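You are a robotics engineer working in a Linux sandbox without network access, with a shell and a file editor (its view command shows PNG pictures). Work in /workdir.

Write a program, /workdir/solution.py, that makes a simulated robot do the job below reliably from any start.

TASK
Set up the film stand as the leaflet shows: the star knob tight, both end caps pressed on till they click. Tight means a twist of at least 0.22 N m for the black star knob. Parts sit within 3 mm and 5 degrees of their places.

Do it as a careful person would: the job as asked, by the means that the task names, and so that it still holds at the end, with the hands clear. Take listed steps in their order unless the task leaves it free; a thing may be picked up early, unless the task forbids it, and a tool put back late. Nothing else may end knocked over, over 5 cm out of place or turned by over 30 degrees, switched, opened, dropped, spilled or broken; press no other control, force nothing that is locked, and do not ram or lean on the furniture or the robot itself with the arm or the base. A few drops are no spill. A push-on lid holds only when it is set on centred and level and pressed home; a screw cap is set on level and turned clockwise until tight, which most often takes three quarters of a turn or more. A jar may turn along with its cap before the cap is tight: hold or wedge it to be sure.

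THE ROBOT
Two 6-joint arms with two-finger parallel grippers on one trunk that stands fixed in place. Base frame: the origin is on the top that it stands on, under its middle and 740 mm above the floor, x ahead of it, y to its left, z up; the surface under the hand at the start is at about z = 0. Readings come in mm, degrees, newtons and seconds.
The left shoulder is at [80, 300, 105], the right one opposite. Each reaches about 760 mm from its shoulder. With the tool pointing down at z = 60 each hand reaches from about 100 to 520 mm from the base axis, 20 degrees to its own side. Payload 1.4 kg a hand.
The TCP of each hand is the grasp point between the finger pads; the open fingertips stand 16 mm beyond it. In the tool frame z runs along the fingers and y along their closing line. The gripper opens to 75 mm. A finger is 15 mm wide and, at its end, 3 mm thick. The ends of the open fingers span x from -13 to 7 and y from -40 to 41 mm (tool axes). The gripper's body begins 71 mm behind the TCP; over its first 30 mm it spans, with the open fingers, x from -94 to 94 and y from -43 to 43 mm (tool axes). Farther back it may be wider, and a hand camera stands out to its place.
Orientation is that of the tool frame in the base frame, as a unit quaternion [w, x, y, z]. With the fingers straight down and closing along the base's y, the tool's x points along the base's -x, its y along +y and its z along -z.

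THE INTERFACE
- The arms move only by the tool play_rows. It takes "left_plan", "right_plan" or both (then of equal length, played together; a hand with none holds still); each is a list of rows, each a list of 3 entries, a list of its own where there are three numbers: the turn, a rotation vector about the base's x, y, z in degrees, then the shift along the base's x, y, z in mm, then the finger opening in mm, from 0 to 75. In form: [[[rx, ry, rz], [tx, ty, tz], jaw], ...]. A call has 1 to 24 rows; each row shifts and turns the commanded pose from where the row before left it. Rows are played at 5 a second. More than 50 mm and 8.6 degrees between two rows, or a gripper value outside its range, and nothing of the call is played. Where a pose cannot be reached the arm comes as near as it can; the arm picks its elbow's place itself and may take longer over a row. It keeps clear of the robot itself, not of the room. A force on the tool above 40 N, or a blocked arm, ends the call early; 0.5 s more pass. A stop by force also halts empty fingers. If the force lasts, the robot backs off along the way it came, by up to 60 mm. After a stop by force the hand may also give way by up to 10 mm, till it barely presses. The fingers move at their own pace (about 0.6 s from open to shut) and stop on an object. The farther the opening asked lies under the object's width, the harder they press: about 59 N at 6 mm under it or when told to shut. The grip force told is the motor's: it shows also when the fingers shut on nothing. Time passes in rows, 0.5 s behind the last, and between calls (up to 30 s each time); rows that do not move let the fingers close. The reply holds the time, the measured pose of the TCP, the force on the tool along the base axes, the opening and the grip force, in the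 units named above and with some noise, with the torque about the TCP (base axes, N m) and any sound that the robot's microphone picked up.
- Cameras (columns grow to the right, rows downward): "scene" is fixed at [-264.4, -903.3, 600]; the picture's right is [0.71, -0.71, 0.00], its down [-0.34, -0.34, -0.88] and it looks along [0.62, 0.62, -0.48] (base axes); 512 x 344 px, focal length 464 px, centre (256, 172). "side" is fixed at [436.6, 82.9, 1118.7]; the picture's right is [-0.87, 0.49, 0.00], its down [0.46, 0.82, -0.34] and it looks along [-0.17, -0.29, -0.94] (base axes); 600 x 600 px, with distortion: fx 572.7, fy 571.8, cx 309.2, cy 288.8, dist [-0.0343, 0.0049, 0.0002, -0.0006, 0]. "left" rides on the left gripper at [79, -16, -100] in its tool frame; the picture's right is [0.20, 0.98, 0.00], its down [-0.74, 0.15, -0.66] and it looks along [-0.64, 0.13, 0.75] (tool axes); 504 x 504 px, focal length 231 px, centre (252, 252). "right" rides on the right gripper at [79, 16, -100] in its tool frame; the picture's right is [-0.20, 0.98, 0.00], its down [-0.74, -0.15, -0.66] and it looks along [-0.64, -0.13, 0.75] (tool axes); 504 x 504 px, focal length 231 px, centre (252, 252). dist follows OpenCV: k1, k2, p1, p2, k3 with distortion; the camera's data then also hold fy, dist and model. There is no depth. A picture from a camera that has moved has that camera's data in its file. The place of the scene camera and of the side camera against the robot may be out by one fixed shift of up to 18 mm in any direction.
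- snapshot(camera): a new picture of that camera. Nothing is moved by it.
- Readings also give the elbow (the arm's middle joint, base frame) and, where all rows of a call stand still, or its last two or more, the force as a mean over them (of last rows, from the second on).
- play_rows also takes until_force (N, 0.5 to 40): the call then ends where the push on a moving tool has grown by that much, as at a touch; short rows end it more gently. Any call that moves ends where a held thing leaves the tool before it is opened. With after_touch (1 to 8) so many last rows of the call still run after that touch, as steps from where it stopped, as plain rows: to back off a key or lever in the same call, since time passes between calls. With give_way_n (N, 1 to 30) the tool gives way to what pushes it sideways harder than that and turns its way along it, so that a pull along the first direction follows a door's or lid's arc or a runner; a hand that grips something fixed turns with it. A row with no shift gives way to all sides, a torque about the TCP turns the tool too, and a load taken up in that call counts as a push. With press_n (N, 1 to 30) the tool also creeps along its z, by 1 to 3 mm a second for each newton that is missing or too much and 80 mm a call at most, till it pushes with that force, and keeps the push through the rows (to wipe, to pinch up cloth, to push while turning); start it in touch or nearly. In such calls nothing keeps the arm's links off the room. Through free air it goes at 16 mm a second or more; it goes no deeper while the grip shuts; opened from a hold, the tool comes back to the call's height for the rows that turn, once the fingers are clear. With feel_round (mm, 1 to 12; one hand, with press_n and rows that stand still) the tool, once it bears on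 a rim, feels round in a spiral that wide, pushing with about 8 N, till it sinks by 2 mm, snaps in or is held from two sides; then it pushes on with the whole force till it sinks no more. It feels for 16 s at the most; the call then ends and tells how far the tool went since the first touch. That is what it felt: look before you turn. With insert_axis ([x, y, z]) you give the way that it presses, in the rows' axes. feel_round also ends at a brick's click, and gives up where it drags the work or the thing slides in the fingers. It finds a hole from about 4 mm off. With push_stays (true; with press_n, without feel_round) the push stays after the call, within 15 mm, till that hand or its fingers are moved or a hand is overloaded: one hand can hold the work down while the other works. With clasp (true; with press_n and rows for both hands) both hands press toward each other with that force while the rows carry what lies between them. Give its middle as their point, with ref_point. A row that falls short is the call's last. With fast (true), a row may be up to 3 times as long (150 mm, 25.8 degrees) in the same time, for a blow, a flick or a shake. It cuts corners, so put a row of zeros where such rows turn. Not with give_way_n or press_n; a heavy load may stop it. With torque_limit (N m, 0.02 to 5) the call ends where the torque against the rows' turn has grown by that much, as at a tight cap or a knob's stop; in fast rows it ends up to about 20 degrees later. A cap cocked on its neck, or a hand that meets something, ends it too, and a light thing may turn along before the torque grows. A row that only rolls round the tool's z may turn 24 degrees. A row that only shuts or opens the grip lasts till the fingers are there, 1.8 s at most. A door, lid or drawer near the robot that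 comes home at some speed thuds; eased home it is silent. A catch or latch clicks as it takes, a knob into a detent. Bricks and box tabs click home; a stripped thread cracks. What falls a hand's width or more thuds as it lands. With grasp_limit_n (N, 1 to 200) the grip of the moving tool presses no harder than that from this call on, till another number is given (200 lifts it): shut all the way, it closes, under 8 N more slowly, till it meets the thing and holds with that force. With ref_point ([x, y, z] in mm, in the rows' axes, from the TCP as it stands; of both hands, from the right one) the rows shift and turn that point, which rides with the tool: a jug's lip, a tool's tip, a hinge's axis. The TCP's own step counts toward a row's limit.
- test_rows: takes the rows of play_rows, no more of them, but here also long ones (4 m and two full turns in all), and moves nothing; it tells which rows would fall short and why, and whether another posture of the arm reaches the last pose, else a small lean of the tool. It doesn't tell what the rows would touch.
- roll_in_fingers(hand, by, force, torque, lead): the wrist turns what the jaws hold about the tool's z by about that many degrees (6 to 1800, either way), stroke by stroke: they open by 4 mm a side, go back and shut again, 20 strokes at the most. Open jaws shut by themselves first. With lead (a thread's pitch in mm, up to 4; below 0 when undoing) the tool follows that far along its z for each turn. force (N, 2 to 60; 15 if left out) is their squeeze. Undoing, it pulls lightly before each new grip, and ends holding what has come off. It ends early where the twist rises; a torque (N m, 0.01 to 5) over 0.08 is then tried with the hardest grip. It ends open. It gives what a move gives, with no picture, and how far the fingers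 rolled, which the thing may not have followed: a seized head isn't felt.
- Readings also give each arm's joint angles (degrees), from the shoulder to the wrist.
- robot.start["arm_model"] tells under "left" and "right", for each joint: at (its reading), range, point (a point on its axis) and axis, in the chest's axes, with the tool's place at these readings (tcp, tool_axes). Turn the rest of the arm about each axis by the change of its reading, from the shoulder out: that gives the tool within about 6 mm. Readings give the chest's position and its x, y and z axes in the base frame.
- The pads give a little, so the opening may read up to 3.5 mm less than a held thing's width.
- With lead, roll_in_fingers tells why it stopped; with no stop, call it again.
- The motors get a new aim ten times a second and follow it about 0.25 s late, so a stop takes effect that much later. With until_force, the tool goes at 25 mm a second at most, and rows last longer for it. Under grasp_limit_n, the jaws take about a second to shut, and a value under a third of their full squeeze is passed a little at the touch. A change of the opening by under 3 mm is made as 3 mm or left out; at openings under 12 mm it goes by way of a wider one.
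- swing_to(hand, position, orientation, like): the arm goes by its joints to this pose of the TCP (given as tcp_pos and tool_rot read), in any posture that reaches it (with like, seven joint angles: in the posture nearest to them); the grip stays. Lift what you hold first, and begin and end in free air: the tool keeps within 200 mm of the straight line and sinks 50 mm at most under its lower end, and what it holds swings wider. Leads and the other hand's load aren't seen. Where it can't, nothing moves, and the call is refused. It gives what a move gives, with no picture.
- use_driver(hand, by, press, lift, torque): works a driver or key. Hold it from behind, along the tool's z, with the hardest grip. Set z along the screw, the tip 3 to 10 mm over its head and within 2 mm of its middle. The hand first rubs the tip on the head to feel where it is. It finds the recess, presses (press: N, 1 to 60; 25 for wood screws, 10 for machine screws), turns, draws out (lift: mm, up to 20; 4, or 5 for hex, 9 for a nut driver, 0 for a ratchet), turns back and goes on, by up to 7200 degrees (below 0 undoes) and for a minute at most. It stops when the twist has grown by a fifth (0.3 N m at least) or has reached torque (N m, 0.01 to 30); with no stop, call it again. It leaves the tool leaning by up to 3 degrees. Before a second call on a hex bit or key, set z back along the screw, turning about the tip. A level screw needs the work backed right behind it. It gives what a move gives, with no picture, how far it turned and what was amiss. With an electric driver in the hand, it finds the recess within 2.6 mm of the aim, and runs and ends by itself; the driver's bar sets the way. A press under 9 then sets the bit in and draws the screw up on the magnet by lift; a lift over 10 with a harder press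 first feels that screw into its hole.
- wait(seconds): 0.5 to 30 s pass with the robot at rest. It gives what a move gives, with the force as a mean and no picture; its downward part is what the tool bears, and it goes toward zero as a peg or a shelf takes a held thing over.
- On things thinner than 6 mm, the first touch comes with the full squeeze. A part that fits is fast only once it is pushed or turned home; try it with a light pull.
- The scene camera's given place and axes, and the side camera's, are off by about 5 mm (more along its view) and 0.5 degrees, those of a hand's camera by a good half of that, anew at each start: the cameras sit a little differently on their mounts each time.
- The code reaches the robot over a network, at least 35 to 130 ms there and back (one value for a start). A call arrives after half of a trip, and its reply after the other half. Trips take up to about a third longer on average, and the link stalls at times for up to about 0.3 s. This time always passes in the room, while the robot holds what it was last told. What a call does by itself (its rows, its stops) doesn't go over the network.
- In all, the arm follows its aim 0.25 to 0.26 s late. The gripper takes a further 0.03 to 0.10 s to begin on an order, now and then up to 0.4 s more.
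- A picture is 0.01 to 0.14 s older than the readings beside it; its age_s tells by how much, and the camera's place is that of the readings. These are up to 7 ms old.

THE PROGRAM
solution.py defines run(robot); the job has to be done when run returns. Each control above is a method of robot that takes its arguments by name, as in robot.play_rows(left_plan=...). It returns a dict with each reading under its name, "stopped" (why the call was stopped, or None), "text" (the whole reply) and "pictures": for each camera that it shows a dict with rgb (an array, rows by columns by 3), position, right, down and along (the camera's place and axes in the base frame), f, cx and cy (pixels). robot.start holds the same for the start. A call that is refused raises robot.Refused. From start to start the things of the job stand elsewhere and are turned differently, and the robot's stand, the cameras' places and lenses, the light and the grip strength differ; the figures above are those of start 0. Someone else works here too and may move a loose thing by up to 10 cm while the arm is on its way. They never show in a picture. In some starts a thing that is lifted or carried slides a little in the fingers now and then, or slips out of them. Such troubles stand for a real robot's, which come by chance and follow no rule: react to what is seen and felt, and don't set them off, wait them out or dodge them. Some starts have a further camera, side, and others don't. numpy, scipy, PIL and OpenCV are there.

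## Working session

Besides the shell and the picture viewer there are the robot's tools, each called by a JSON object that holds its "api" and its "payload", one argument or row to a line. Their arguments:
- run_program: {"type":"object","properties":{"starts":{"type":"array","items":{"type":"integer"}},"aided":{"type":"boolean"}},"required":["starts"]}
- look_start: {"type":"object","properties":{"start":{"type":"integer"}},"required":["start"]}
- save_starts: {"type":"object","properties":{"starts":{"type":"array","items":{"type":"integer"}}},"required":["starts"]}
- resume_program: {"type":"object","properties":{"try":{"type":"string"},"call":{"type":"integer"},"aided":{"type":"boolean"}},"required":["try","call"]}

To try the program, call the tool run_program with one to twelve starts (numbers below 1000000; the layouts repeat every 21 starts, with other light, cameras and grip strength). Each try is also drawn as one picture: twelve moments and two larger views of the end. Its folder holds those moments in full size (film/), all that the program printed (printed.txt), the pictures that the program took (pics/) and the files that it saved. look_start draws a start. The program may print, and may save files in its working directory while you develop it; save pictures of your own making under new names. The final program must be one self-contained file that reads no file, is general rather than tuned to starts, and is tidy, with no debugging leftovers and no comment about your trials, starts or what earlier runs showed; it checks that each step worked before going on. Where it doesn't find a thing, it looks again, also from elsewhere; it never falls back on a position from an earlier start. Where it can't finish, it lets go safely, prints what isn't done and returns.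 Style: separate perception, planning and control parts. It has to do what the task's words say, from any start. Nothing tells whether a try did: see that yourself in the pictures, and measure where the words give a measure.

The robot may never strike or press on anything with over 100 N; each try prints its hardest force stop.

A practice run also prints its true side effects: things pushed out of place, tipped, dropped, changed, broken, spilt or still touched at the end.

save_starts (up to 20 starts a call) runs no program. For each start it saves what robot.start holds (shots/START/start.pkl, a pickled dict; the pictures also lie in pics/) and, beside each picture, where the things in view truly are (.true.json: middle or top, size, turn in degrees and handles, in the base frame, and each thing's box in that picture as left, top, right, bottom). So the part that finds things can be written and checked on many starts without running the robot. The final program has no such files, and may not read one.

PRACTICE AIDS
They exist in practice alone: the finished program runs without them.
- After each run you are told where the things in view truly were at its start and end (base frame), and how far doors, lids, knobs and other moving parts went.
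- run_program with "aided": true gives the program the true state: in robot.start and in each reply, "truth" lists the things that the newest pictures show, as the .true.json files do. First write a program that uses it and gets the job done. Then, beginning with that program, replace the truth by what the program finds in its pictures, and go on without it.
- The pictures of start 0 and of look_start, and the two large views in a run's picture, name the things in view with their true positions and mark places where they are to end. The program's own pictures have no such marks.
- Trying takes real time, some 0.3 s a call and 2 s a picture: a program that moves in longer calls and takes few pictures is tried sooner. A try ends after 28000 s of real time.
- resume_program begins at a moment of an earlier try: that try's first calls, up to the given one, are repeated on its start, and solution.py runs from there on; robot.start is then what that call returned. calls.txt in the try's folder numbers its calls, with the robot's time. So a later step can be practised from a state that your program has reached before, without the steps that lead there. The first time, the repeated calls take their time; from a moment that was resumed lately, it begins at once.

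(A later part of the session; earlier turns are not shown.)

```bash
cd /workdir; ls; wc -l src/*
```

```text
__pycache__
all.sh
build.py
cal1.pkl
cal1.py
cal2.py
cal3.py
crop.py
dev.py
fing.py
hooks.py
kin.py
lg.sh
mk.sh
mont.py
o1
o2
ov.py
pics
platepos.py
pv.py
rect.py
runs
shots
sol.py
solution.py
src
start0
t1.py
t10.py
t11.py
t12.py
t13.py
t14.py
t15.py
t16.py
t17.py
t18.py
t19.py
t2.py
t20.py
t3.py
t4.py
t5.py
t6.py
t7.py
t8.out
t8.py
t9.py
truth.py
view
x1.py
x2.py
xlib.py
  165 src/s1_geometry.py
  260 src/s2_models.py
  232 src/s3_vision.py
  327 src/s4_scene.py
  227 src/s5_planning.py
   88 src/s6_control.py
  181 src/s7_task.py
 1480 total
```

```bash
cd /workdir; cat src/s1_geometry.py src/s2_models.py
```

```text
"""Sets up the film stand as its leaflet shows.

Units are millimetres, degrees, newtons and seconds; a pose is a 4 x 4 matrix.
The file has six parts: geometry, models, perception, planning, control and the task.
"""
import itertools
from dataclasses import dataclass, field
from functools import cached_property, lru_cache

import cv2
import numpy as np
from scipy import ndimage
from scipy.cluster.vq import kmeans2
from scipy.linalg import block_diag
from scipy.spatial import ConvexHull
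from scipy.spatial.transform import Rotation


# ======================================================================================
# Geometry and the arms' kinematics
# ======================================================================================

UP = np.array([0.0, 0.0, 1.0])


def vec(*values):
    return np.array(values, float)


def norm(v):
    return np.linalg.norm(v, axis=-1)


def wrap(angle, period=360.0):
    return (angle + period / 2) % period - period / 2


def heading(v):
    return np.degrees(np.arctan2(v[1], v[0]))


def direction(yaw):
    return vec(np.cos(np.radians(yaw)), np.sin(np.radians(yaw)), 0)


def angle_between(a, b):
    return np.degrees(np.arccos(np.clip(a @ b / (norm(a) * norm(b)), -1, 1)))


def shift(x, y=None, z=None):
    pose = np.eye(4)
    pose[:3, 3] = x if y is None else (x, y, z)
    return pose


def turn(axis, angle):
    """A rotation about the x (0), y (1) or z (2) axis; many at once for many angles."""
    a = np.radians(angle)
    pose = np.zeros(np.shape(a) + (4, 4))
    i, j = (axis + 1) % 3, (axis + 2) % 3
    pose[..., axis, axis] = pose[..., 3, 3] = 1
    pose[..., i, i] = pose[..., j, j] = np.cos(a)
    pose[..., j, i] = np.sin(a)
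    pose[..., i, j] = -np.sin(a)
    return pose


def inverse(pose):
    out = np.eye(4)
    out[:3, :3] = pose[:3, :3].T
    out[:3, 3] = -pose[:3, 3] @ pose[:3, :3]
    return out


def apply(pose, points):
    return points @ np.swapaxes(pose[..., :3, :3], -1, -2) + (
        pose[:3, 3] if pose.ndim == 2 else pose[..., None, :3, 3])


def nudge(pose, step):
    """Shifts a pose by step[:3] and turns it about its origin by the vector step[3:]."""
    out = pose.copy()
    out[:3, :3] = cv2.Rodrigues(np.radians(np.asarray(step[3:], float)))[0] @ pose[:3, :3]
    out[:3, 3] += step[:3]
    return out


def difference(pose, start):
    """The step that nudges start onto pose."""
    spin = Rotation.from_matrix(pose[:3, :3] @ start[:3, :3].T).as_rotvec(degrees=True)
    return np.r_[pose[:3, 3] - start[:3, 3], spin]


def raised(pose, height):
    return shift(0, 0, height) @ pose


def spread(*sigmas):
    return np.diag(np.square(vec(*sigmas)))


HANDS = {"left": 1, "right": -1}
UPPER_ARM, FOREARM, WRIST = 264.0, vec(245, 0, 60), 74.0
TCP_FROM_WRIST = vec(44, 0, 166.4)
POINTING_DOWN = np.diag([-1.0, 1.0, -1.0, 1.0])
JOINT_LIMITS = {
    "left": (vec(-173, -88, 24, -88, -88, -118), vec(148, 118, 175, 88, 88, 118)),
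    "right": (vec(-148, -88, 24, -88, -88, -118), vec(173, 118, 175, 88, 88, 118)),
}
CAMERA_MOUNT = {
    "left": nudge(np.eye(4), (78.7, -16.4, -99.5, -34.35, -27.99, 74.68)),
    "right": nudge(np.eye(4), (78.7, 16.4, -99.5, -29.5, -36.27, 96.8)),
}


def arm_base(hand):
    return vec(60, 300 * HANDS[hand], 105)


def bearing(hand, point):
    return heading(point - arm_base(hand))


def tool_pose(point, yaw, tilt):
    """The tool at a point, its closing line level, its fingers leaning by tilt toward yaw."""
    return shift(point) @ turn(2, yaw) @ turn(1, -tilt) @ POINTING_DOWN


def link_poses(hand, joints):
    """Poses of the upper arm, forearm, wrist and tool; the joints may be many sets."""
    q = np.moveaxis(np.asarray(joints, float), -1, 0)
    upper = shift(arm_base(hand)) @ turn(2, q[0]) @ shift(20, 0, 0) @ turn(1, q[1])
    fore = upper @ shift(0, 0, UPPER_ARM) @ turn(1, q[2] - 90)
    wrist = fore @ shift(FOREARM) @ turn(1, q[3] - 90) @ shift(0, 0, -WRIST)
    tool = wrist @ turn(0, q[4]) @ turn(2, q[5]) @ POINTING_DOWN @ shift(TCP_FROM_WRIST)
    return upper, fore, wrist, tool


def forward(hand, joints):
    return link_poses(hand, joints)[3]


def solve_joints(hand, poses):
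    """The joints for one pose or many; NaN where the arm is too short."""
    rot = poses[..., :3, :3]
    wrist = poses[..., :3, 3] - rot @ TCP_FROM_WRIST - arm_base(hand)
    yaw = np.arctan2(wrist[..., 1], wrist[..., 0])
    m = turn(2, -np.degrees(yaw))[..., :3, :3] @ rot @ POINTING_DOWN[:3, :3]
    pitch = np.arctan2(m[..., 0, 2], m[..., 2, 2])
    out = norm(wrist[..., :2]) - 20 + WRIST * np.sin(pitch)
    up = wrist[..., 2] + WRIST * np.cos(pitch)
    fore = norm(FOREARM)
    cosine = (out ** 2 + up ** 2 - UPPER_ARM ** 2 - fore ** 2) / (2 * UPPER_ARM * fore)
    bend = np.arccos(np.where(np.abs(cosine) < 1, cosine, np.nan))
    shoulder = np.arctan2(out, up) - np.arctan2(fore * np.sin(bend), UPPER_ARM + fore * np.cos(bend))
    elbow = bend + np.arctan2(FOREARM[2], FOREARM[0])
    return np.degrees(np.stack([
        yaw, shoulder, elbow, pitch + np.pi - shoulder - elbow,
        np.arcsin(np.clip(-m[..., 1, 2], -1, 1)), np.arctan2(m[..., 1, 0], m[..., 1, 1])], -1))


def within_limits(hand, joints, margin):
    """The joints, or NaN where one of them comes within the margin of its end."""
    low, high = JOINT_LIMITS[hand]
    return np.where(np.all((joints > low + margin) & (joints < high - margin), -1)[..., None], joints, np.nan)


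# ======================================================================================
# Models: the shapes of the parts, the stand and the robot
# ======================================================================================

def along_line(a, b, spacing):
    """Rows of a point, and the stretch of line that it stands for, from a to b."""
    count = max(1, round(norm(b - a) / spacing))
    return [(a + (b - a) * (k + 0.5) / count, (b - a) / count) for k in range(count)]


class Solid:
    """A convex body. An edge sample holds a point, a tangent and the normals on both sides."""

    def __init__(self, corners):
        corners = np.asarray(corners, float)
        hull = ConvexHull(corners)
        self.corners = corners[hull.vertices]
        self.planes = np.unique(hull.equations.round(5), axis=0)
        self.middle = (corners.min(0) + corners.max(0)) / 2
        self.radius = norm(corners - self.middle).max()
        normals, edges = hull.equations[:, :3], []
        for face, others in enumerate(hull.neighbors):
            for k, other in enumerate(others):
                if face < other and normals[face] @ normals[other] < 0.9999:
                    ends = corners[np.delete(hull.simplices[face], k)]
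                    edges += [(*sample, normals[face], normals[other])
                              for sample in along_line(*ends, max(1.5, self.radius / 40))]
        self.edges = np.array(edges)

    def distance(self, points):
        return (points @ self.planes[:, :3].T + self.planes[:, 3]).max(-1)

    def entry(self, eye, rays, swell):
        """At what multiple of each ray it enters the swollen body; infinity where it misses."""
        result = np.full(len(rays), np.inf)
        near = norm(np.cross(rays, self.middle - eye)) < (self.radius + 2 * abs(swell)) * norm(rays)
        if near.any():
            speed = rays[near] @ self.planes[:, :3].T + 1e-9
            reach = (swell - self.planes[:, 3] - self.planes[:, :3] @ eye) / speed
            enter = np.where(speed < 0, reach, 0).max(1)
            leave = np.where(speed > 0, reach, np.inf).min(1)
            result[near] = np.where(enter < leave, enter, np.inf)
        return result


def circle(radius, z, at=(0, 0), sides=40):
    a = np.linspace(0, 2 * np.pi, sides, endpoint=False)
    return np.c_[at[0] + radius * np.cos(a), at[1] + radius * np.sin(a), np.full(sides, z)]


def lathe(*profile, at=(0, 0), sides=40):
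    """A convex turned body from (radius, height) pairs."""
    return Solid(np.vstack([circle(radius, z, at, sides) for radius, z in profile]))


def block(xs, ys, zs):
    return Solid(list(itertools.product(xs, ys, zs)))


def rim(radius, z, facing=1, at=(0, 0)):
    """Edge samples round a hole in a level face."""
    points = circle(radius, z, at, max(16, int(4 * radius)))
    tangents = (np.roll(points, -1, 0) - np.roll(points, 1, 0)) / 2
    normals = np.tile(UP * facing, (len(points), 1))
    return np.stack([points, tangents, normals, normals], 1)


class Shape:
    """A thing made of convex bodies, with the rims of its holes. A smooth one shows no creases."""

    def __init__(self, *solids, rims=(), smooth=False):
        self.solids, self.smooth = solids, smooth
        self.edges = np.concatenate([solid.edges for solid in solids] + list(rims))
        self.corners = np.vstack([solid.corners for solid in solids])
        self.radius = norm(self.corners[:, :2]).max()

    def distance(self, points):
        return np.min([solid.distance(points) for solid in self.solids], 0)

    def entry(self, eye, rays, swell):
        return np.min([solid.entry(eye, rays, swell) for solid in self.solids], 0)

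    @lru_cache(maxsize=None)
    def skin(self, spacing):
        """Points spread over the surface."""
        points = [self.corners, self.edges[:, 0]]
        for solid in self.solids:
            low, high = solid.corners.min(0), solid.corners.max(0)
            axes = [np.linspace(a, b, int((b - a) / spacing) + 2) for a, b in zip(low, high)]
            grid = np.stack(np.meshgrid(*axes), -1).reshape(-1, 3)
            depths = grid @ solid.planes[:, :3].T + solid.planes[:, 3]
            depth, normal = depths.max(1), solid.planes[depths.argmax(1), :3]
            points.append((grid - normal * depth[:, None])[(depth < 0.1) & (depth > -spacing / 2)])
        points = np.vstack(points)
        points = points[self.distance(points) > -0.5]
        return points[np.unique(np.round(points / spacing), axis=0, return_index=True)[1]]


@dataclass(frozen=True, eq=False)
class Kind:
    """A sort of thing. Its frame lies in the middle of its foot, as it stands in the assembly.

    The shapes follow the edges that a camera sees, which lie a little inside the rounded corners.
    It is held across its y, where it is `width` wide, with the fingertips `tips` above its foot.
    It looks the same after a turn by `symmetry` (0: any turn), and it may lie in any of its `rests`.
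    """
    name: str
    colour: str
    shape: Shape
    height: float
    width: float = 0.0
    tips: float = 0.0
    symmetry: float = 0.0
    count: int = 1
    rests: tuple = (np.eye(4),)


def drum(radius, height, hole, bevel):
    return Shape(lathe((radius, bevel), (radius, height - bevel)),
                 rims=[rim(hole, height - bevel), rim(hole, bevel, -1)])


def plug(flange_up):
    def level(z):
        return 30 - z if flange_up else z
    return Shape(lathe((27, level(0.4)), (27, level(9.5))),
                 lathe((18.6, level(9.5)), (18.6, level(18.6)), (15.5, level(30))),
                 rims=[rim(5.9, level(30), 1 - 2 * flange_up), rim(5.6, level(0.4), 2 * flange_up - 1)])


def star_knob():
    profile = ((7.7, 8), (8, 8.3), (8, 22.2), (7.4, 23.5), (6.2, 24))
    lobes = [lathe(*profile, at=direction(yaw) * 16, sides=16) for yaw in range(30, 360, 60)]
    return Shape(lathe((13, 0), (13, 24), sides=24), *lobes, rims=[rim(5.3, 24)], smooth=True)


CORK = Kind("cork brake disc", "brown", drum(30, 10, 5.5, 0.3), height=10, width=60, tips=2.5)
RED_PLUG = Kind("red core plug", "red", plug(flange_up=False), height=30, width=54, tips=2.5)
FILM_ROLL = Kind("black film roll", "dusky", Shape(
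    lathe((28, 4.5), (28, 55.5)), lathe((22, 0), (22, 60)), rims=[rim(19.3, 60), rim(19.3, 0, -1)]),
    height=60, width=56, tips=24)
YELLOW_PLUG = Kind("yellow core plug", "yellow", plug(flange_up=True), height=30, width=54, tips=18)
RING = Kind("steel pressure ring", "pale", drum(16, 10, 6.2, 0.2), height=10, width=32, tips=2.5)
KNOB = Kind("black star knob", "black", star_knob(), height=24, width=48, tips=8, symmetry=60)
ROLLER = Kind("white guide roller", "pale", drum(11, 75, 4.5, 0.4), height=75, width=22, tips=42, count=2,
              rests=(np.eye(4), shift(-37.5, 0, 11) @ turn(1, 90)))
TIE_BAR = Kind("tie bar", "pale", Shape(block((-42, 42), (-12, 12), (0.2, 9.8)), rims=[
    rim(4.5, z, facing, (x, 0)) for x in (-30.1, 30.1) for z, facing in ((9.8, 1), (0.2, -1))]),
    height=10, width=24, tips=2.5, symmetry=180)
CAP = Kind("green end cap", "green", Shape(lathe((7.5, 0), (8, 0.5), (8, 14.5), (6.8, 15.5), (5, 16)), smooth=True),
           height=16, width=16, tips=4, count=2)
HOLDER = Kind("roller holder", "brown", Shape(block((-60, 60), (-30, 30), (0.5, 11.5)), *(
    lathe((3.5, 11.5), (3.5, 40), at=(x, 0), sides=12) for x in (-30, 30))), 40, symmetry=180)
LOOSE_KINDS = (HOLDER, RED_PLUG, YELLOW_PLUG, CORK, FILM_ROLL, KNOB, CAP, ROLLER, TIE_BAR, RING)

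SPINDLE, PINS = vec(0, 55, 126), (vec(-20, -30, 108), vec(20, -75, 108))
STAND = Kind("film stand", "blue", Shape(block((-60, 60), (-115, 115), (0.7, 11)), *(
    lathe((radius, 11), (radius, top[2] - 1.1), (radius - 1.1, top[2]), at=top, sides=24)
    for top, radius in ((SPINDLE, 4.7), (PINS[0], 3.85), (PINS[1], 3.85)))), 126, symmetry=360)


# The leaflet's steps: what goes on which post, and at what height its foot ends up.
BETWEEN_PINS = (PINS[0] + PINS[1]) / 2
STEPS = ((CORK, SPINDLE, 12), (RED_PLUG, SPINDLE, 22), (FILM_ROLL, SPINDLE, 32), (YELLOW_PLUG, SPINDLE, 72),
         (RING, SPINDLE, 102), (KNOB, SPINDLE, 112), (ROLLER, PINS[0], 12), (ROLLER, PINS[1], 12),
         (TIE_BAR, BETWEEN_PINS, 87), (CAP, PINS[0], 97), (CAP, PINS[1], 97))


def prism(half_length, *section):
    return Solid([(x, y, z) for x in (-half_length, half_length) for y, z in section])


LEAFLET = Kind("leaflet", "paper", Shape(prism(210, (-96, 3), (-93, 1.5), (46, 263.5), (43, 265))), 265, symmetry=360)
LEAFLET_BULK = Shape(prism(210, (-97, 0), (-97, 4), (42, 266), (48, 266), (97, 0)))

FINGER_SECTIONS = ((16, -4.4, 2.7), (-11, -29.3, 7.5), (-24, -41.2, 12.9), (-42, -60, 20.6), (-51, -94, 24.5),
                   (-70, -94, 24.5))


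def finger_solids(jaw, sections):
    """Both fingers between cross-sections, each given as its z, its farthest x and its thickness."""
    return [Solid([(x, side * (jaw / 2 + w), z) for z, far, thick in pair for x in (far, 6) for w in (0, thick)])
            for side in (1, -1) for pair in zip(sections, sections[1:])]


@lru_cache(maxsize=None)
def fingers(jaw):
    """The slender ends of the fingers in the tool's frame."""
    return Shape(*finger_solids(jaw, FINGER_SECTIONS[:3]), smooth=True)


@lru_cache(maxsize=None)
def palm(jaw):
    """The rest of the gripper in the tool's frame."""
    return Shape(*finger_solids(jaw, FINGER_SECTIONS[2:]), block((-94, 4), (-45, 45), (-100, -64)))


@lru_cache(maxsize=None)
def hand_camera(hand):
    """The camera and its stick in the tool's frame."""
    lens = CAMERA_MOUNT[hand]
    body = apply(lens, np.array(list(itertools.product((-16, 16), (-16, 16), (-28, -1)))))
    stick = [(x, y + dy, z + dz) for x, y, z in ((-20, 0, -125), lens[:3, 3] - lens[:3, 2] * 18)
             for dy in (-7, 7) for dz in (-7, 7)]
    return Shape(Solid(body), Solid(stick))


ARM_BALLS = (
    ((0, 0, 0, 52), (0, 0, 65, 42), (0, 0, 130, 42), (0, 0, 195, 45), (0, 0, 264, 60)),
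    ((40, 0, 55, 55), (100, 0, 60, 36), (150, 0, 60, 35), (200, 0, 60, 35), (245, 0, 60, 42)),
    ((0, 0, 35, 40), (0, 0, 0, 40), (60, 0, 0, 42)),
    ((-44, 0, -140, 38), (-44, 0, -110, 38)))

ROBOT_FEET = Shape(
    *(block((22, 98), (y - 102, y + 102), (0, 4)) for y in (-300, 300)),
    *(lathe((48, 0), (48, 140), at=(60, y), sides=12) for y in (-300, 300)),
    lathe((54, 0), (54, 50), sides=16), lathe((42, 50), (42, 110), sides=12),
    Solid(np.vstack([circle(25, 100, sides=8), circle(25, 700, at=(-250, 0), sides=8)])))


@dataclass(eq=False)
class Thing:
    """A thing of the job and where it is believed to be."""
    kind: Kind
    pose: np.ndarray
    quality: float = 0.0
    fitted: bool = False

    @property
    def place(self):
        return self.pose[:3, 3]

    @property
    def middle(self):
        return apply(self.pose, UP * self.kind.height / 2)

    @property
    def bottom(self):
        return apply(self.pose, self.kind.shape.corners)[:, 2].min()

    @property
    def upright(self):
        return self.pose[2, 2] > 0.9

    @property
    def shows_yaw(self):
        return self.kind.symmetry > 0 or not self.upright

    @property
    def inside(self):
        """Some points a little under its surface."""
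        skin = self.kind.shape.skin(6)
        return 0.75 * apply(self.pose, skin[::len(skin) // 60 | 1]) + 0.25 * self.middle

    def overlaps(self, other):
        """Whether the two would fill much of the same room."""
        return any((a.kind.shape.distance(apply(inverse(a.pose), b.inside)) < 0).mean() > 0.15
                   for a, b in ((self, other), (other, self)))
```

```bash
cd /workdir; cat src/s3_vision.py
```

```text
# ======================================================================================
# Perception: fitting shapes to pictures
# ======================================================================================

def sample(image, pixels, method=cv2.INTER_LINEAR):
    """The image's values at a two-dimensional array of pixel positions."""
    return cv2.remap(image, pixels.astype(np.float32), None, method, borderMode=cv2.BORDER_REPLICATE)


class Picture:
    """A hand camera's picture with its edges and colours, and how the arm stood for it."""

    def __init__(self, hand, data, joints, jaw):
        self.hand, self.joints, self.jaw = hand, joints, jaw
        self.rgb = np.asarray(data["rgb"])
        self.focal, self.centre = data["f"], vec(data["cx"], data["cy"]) - 0.5
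        self.size = vec(*self.rgb.shape[1::-1])
        self.masks = {}

    @cached_property
    def slopes(self):
        """Gradients of brightness and of two colour differences, against the local brightness."""
        mix = np.float32([[0.3, 0.5, 0.2], [-0.8, 1.6, -0.8], [0.7, 0, -0.7]])
        image = cv2.GaussianBlur(cv2.transform(self.rgb.astype(np.float32), mix), (0, 0), 0.6)
        level = cv2.GaussianBlur(image[..., 0], (0, 0), 6)[..., None] + 40
        return [cv2.Scharr(image, -1, dx, 1 - dx) / (32 * level) for dx in (1, 0)]

    @cached_property
    def edge_field(self):
        """Edge strength from 0 to 1 as a vector that turns twice as fast as the edge."""
        gx, gy = self.slopes
        doubled = np.dstack([(gx * gx - gy * gy).sum(2), 2 * (gx * gy).sum(2)])
        return doubled / (norm(doubled)[..., None] + 0.035 ** 2)

    @cached_property
    def tones(self):
        """Logarithmic brightness, greenness and warmth."""
        mix = np.float32([[0.3, 0.5, 0.2], [-0.5, 1, -0.5], [0.5, 0, -0.5]])
        return cv2.transform(np.log(cv2.GaussianBlur(self.rgb.astype(np.float32), (0, 0), 0.8) + 4), mix)

    def pixels(self, points):
        """Where points given in the camera's axes appear."""
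        return points[..., :2] / np.maximum(points[..., 2:], 1) * self.focal + self.centre

    def rays(self, pixels):
        flat = (pixels - self.centre) / self.focal
        return np.concatenate([flat, np.ones_like(flat[..., :1])], -1)

    def inside(self, pixels, border=3):
        return np.all((pixels > border) & (pixels < self.size - 1 - border), -1)

    def nearest_edges(self, pixels, normals, reach):
        """How far along each normal the best edge lies, and how clear it is from 0 to 1."""
        steps = np.arange(-reach - 1, reach + 1.01, 0.5)
        line = pixels[:, None] + normals[:, None] * steps[:, None]
        gx, gy = (sample(slope, line, cv2.INTER_CUBIC) for slope in self.slopes)
        nx, ny = normals.T[:, :, None, None]
        across, lengthwise = norm(gx * nx + gy * ny), norm(gx * ny - gy * nx)
        before, here, after = across[:, :-2], across[:, 1:-1], across[:, 2:]
        power = np.maximum(here ** 2 - 3 * lengthwise[:, 1:-1] ** 2, 0)
        clear = (here >= before) * (here >= after) * power / (power + 0.02 ** 2)
        best = (clear * here ** 0.5 * np.exp(-(steps[1:-1] / reach) ** 2)).argmax(1)
        a, b, c, clear = (v[np.arange(len(best)), best] for v in (before, here, after, clear))
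        return steps[best + 1] + 0.25 * np.clip((c - a) / (2 * b - a - c + 1e-9), -1, 1), clear


@dataclass
class View:
    """A picture with its camera's place, the colour masks for it and what may hide things in it."""
    picture: Picture
    camera: np.ndarray
    table_tone: np.ndarray
    screens: list = field(default_factory=list)

    def mask(self, colour):
        masks = self.picture.masks
        if colour not in masks:
            masks[colour] = colour_mask(self.picture, self.table_tone, colour)
        return masks[colour]

    def pixels(self, points):
        return self.picture.pixels(apply(inverse(self.camera), points))

    def ground(self, pixels, height):
        """Where the rays through pixels come down to a height."""
        rays = self.picture.rays(pixels) @ self.camera[:3, :3].T
        drop = (height - self.camera[2, 3]) / np.minimum(rays[..., 2:], -0.02)
        return self.camera[:3, 3] + rays * drop

    def open_to(self, points):
        """Which points lie in the picture and are hidden by none of the screens."""
        eye = self.camera[:3, 3]
        shown = self.picture.inside(self.pixels(points))
        for shape, pose, swell in self.screens:
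            if shown.any():
                shown[shown] = shape.entry(
                    apply(inverse(pose), eye), (points[shown] - eye) @ pose[:3, :3], swell) > 1
        return shown


class Outline:
    """The edges of a shape as a view would show them, and how they move when it is nudged."""

    def __init__(self, view, shape, pose, most=160):
        eye = apply(inverse(pose), view.camera[:3, 3])
        edges = shape.edges
        facing = np.einsum("nij,nj->ni", edges[:, 2:], eye - edges[:, 0]) > 0
        bend = (edges[:, 2] * edges[:, 3]).sum(1)
        border = facing[:, 0] != facing[:, 1]
        keep = border | (facing.all(1) & ((bend < 0.6) | (bend > 0.99999)))
        edges, border = edges[keep], border[keep]
        rays = edges[:, 0] - eye
        length = norm(np.cross(rays, edges[:, 1])) / norm(rays) ** 2 * view.picture.focal
        count = np.cumsum(length) // max(2.0, length.sum() / (1.5 * most))
        keep = np.diff(count, prepend=-1) > 0
        edges, border, rays = edges[keep], border[keep], rays[keep]
        entry = shape.entry(eye, rays, -0.25)
        points, outer = apply(pose, edges[:, 0]), border & np.isinf(entry)
        shown = entry > 1
        if shape.smooth:
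            shown &= outer | np.all(edges[:, 2] == edges[:, 3], 1)
        keep = shown & view.open_to(points)
        self.share, self.outer = keep.sum() / max(1, shown.sum()), outer[keep]
        edges, rays, points = edges[keep], rays[keep], points[keep]
        normals = np.cross(rays, edges[:, 1])
        normals *= np.where((normals * edges[:, 2:].sum(1)).sum(1) < 0, -1, 1)[:, None]
        normals = (normals @ pose[:3, :3].T @ view.camera[:3, :3])[:, :2]
        self.normals = normals / (norm(normals)[:, None] + 1e-9)
        self.points, self.pixels = points, view.pixels(points)
        arms = points - pose[:3, 3]
        moves = [np.broadcast_to(axis, arms.shape) for axis in np.eye(3)]
        moves += [np.radians(np.cross(axis, arms)) for axis in np.eye(3)]
        self.motion = np.stack([view.pixels(points + move * 0.01) - self.pixels for move in moves], -1) * 100

    def scores(self, view, steps, colour, blur):
        """How well edges and colour agree with the outline after each of the steps."""
        pixels = self.pixels + np.einsum("nik,sk->sni", self.motion, steps)
        low = np.maximum(pixels.min((0, 1)) - 8, 0).astype(int).clip(0, view.picture.size.astype(int) - 4)
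        high = np.maximum(pixels.max((0, 1)) + 9, low + 4).astype(int)

        def soften(image):
            return cv2.GaussianBlur(image[low[1]:high[1], low[0]:high[0]], (0, 0), blur)

        nx, ny = self.normals.T
        doubled = sample(soften(view.picture.edge_field), pixels - low)
        score = doubled[..., 0] * (nx * nx - ny * ny) + doubled[..., 1] * 2 * nx * ny
        if colour and self.outer.any():
            mask, step = soften(view.mask(colour)), self.normals * (1.5 + blur / 2)
            score += self.outer * (sample(mask, pixels - low - step) - 0.7 * sample(mask, pixels - low + step))
        return score.mean(1)


@dataclass
class Fit:
    """A shape's pose in one view. Support is the share of its outline that the picture confirms."""
    pose: np.ndarray
    cov: np.ndarray
    support: float = 0.0
    tint: float = 0.0
    share: float = 0.0
    count: int = 0

    @property
    def quality(self):
        return self.support * min(1.0, self.tint / 0.6)


def search_pose(view, shape, colour, pose, cov):
    """Draws poses from the prior and narrows in on those that match the picture best."""
    random = np.random.default_rng(0)
    weights, step, scatter = np.linalg.inv(cov), np.zeros(6), cov
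    for _ in range(6):
        outline = Outline(view, shape, nudge(pose, step), most=70)
        if len(outline.pixels) < 8:
            break
        wander = np.sqrt(np.einsum("nik,kl,nil->n", outline.motion, scatter, outline.motion).mean())
        if wander < 0.9:
            break
        trials = random.standard_normal((900 if wander > 5 else 300, 6)) @ np.linalg.cholesky(scatter).T * 1.4
        trials[0] = 0
        scores = outline.scores(view, trials, colour, np.clip(wander / 4, 0.7, 3))
        scores -= 0.006 * np.einsum("si,ij,sj->s", trials + step, weights, trials + step)
        best = trials[np.argsort(-scores)[:12]]
        scatter = 0.5 * np.cov(best.T) + 0.12 * scatter
        step = step + best[0]
    return step


def fit_pose(view, shape, colour, pose, cov, search=True):
    """The most likely pose of a shape, given a prior pose, its covariance and the view."""
    step = np.r_[search_pose(view, shape, colour, pose, cov) if search else np.zeros(6), 0]
    prior = block_diag(np.linalg.inv(cov), 1 / 0.15 ** 2)
    for reach in (2.5, 2.0, 1.5, 1.5):
        outline = Outline(view, shape, nudge(pose, step[:6]))
        if len(outline.pixels) < 8:
            return Fit(pose, cov)
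        offsets, clear = view.picture.nearest_edges(outline.pixels, outline.normals, reach)
        slopes = np.c_[np.einsum("ni,nik->nk", outline.normals, outline.motion), outline.outer]
        offsets, change = offsets - step[6] * outline.outer, np.zeros(7)
        for scale in (reach / 2, reach / 3, reach / 4):
            weights = clear / (1 + ((offsets - slopes @ change) / scale) ** 2) ** 2 / 0.4 ** 2
            information = slopes.T @ (slopes * weights[:, None]) + prior
            change = np.linalg.solve(information, slopes.T @ (weights * offsets) - prior @ step)
        step += change
    agreed = (np.abs(offsets - slopes @ change) < 0.8) & (clear > 0.35)
    tint = 1.0
    if colour and outline.outer.any():
        tint = sample(view.mask(colour), (outline.pixels - 2 * outline.normals)[None, outline.outer]).mean()
    return Fit(nudge(pose, step[:6]), np.linalg.inv(information)[:6, :6],
               agreed.mean(), float(tint), outline.share, len(agreed))


def colour_mask(picture, table_tone, colour):
    """Marks the pixels of a colour, judged against the table's tone so that the light drops out."""
    level, green, warm = np.moveaxis(picture.tones - np.float32([0, *table_tone]), -1, 0)
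    like_table = (np.abs(green) < 0.05) & (np.abs(warm) < 0.09)
    light = level - np.percentile(level[like_table] if like_table.sum() > 2000 else level, 70)
    tests = {
        "table": lambda: like_table & (light > -1.0),
        "blue": lambda: (warm < -0.2) & (green < 0.15),
        "red": lambda: (green < -0.24) & (warm > 0.07),
        "yellow": lambda: (warm > 0.3) & (green > 0.08) & (green > warm - 0.33),
        "brown": lambda: (warm > 0.15) & (green < warm - 0.19) & (green > -0.22) & (green < 0.12),
        "green": lambda: (green > 0.2) & (warm < 0.15) & (light > -1.8),
        "black": lambda: light < -0.85,
        "dusky": lambda: (light < -0.6) & (np.abs(green) < 0.16) & (warm > -0.1) & (warm < 0.3),
        "paper": lambda: (green < -0.06) & (green > -0.25) & (np.abs(warm) < 0.25) & (light > -0.3),
        "pale": lambda: (green < -0.04) & (green > -0.25) & (warm > -0.25) & (warm < 0.12) & (light > -0.9),
    }
    return tests[colour]().astype(np.float32)
```

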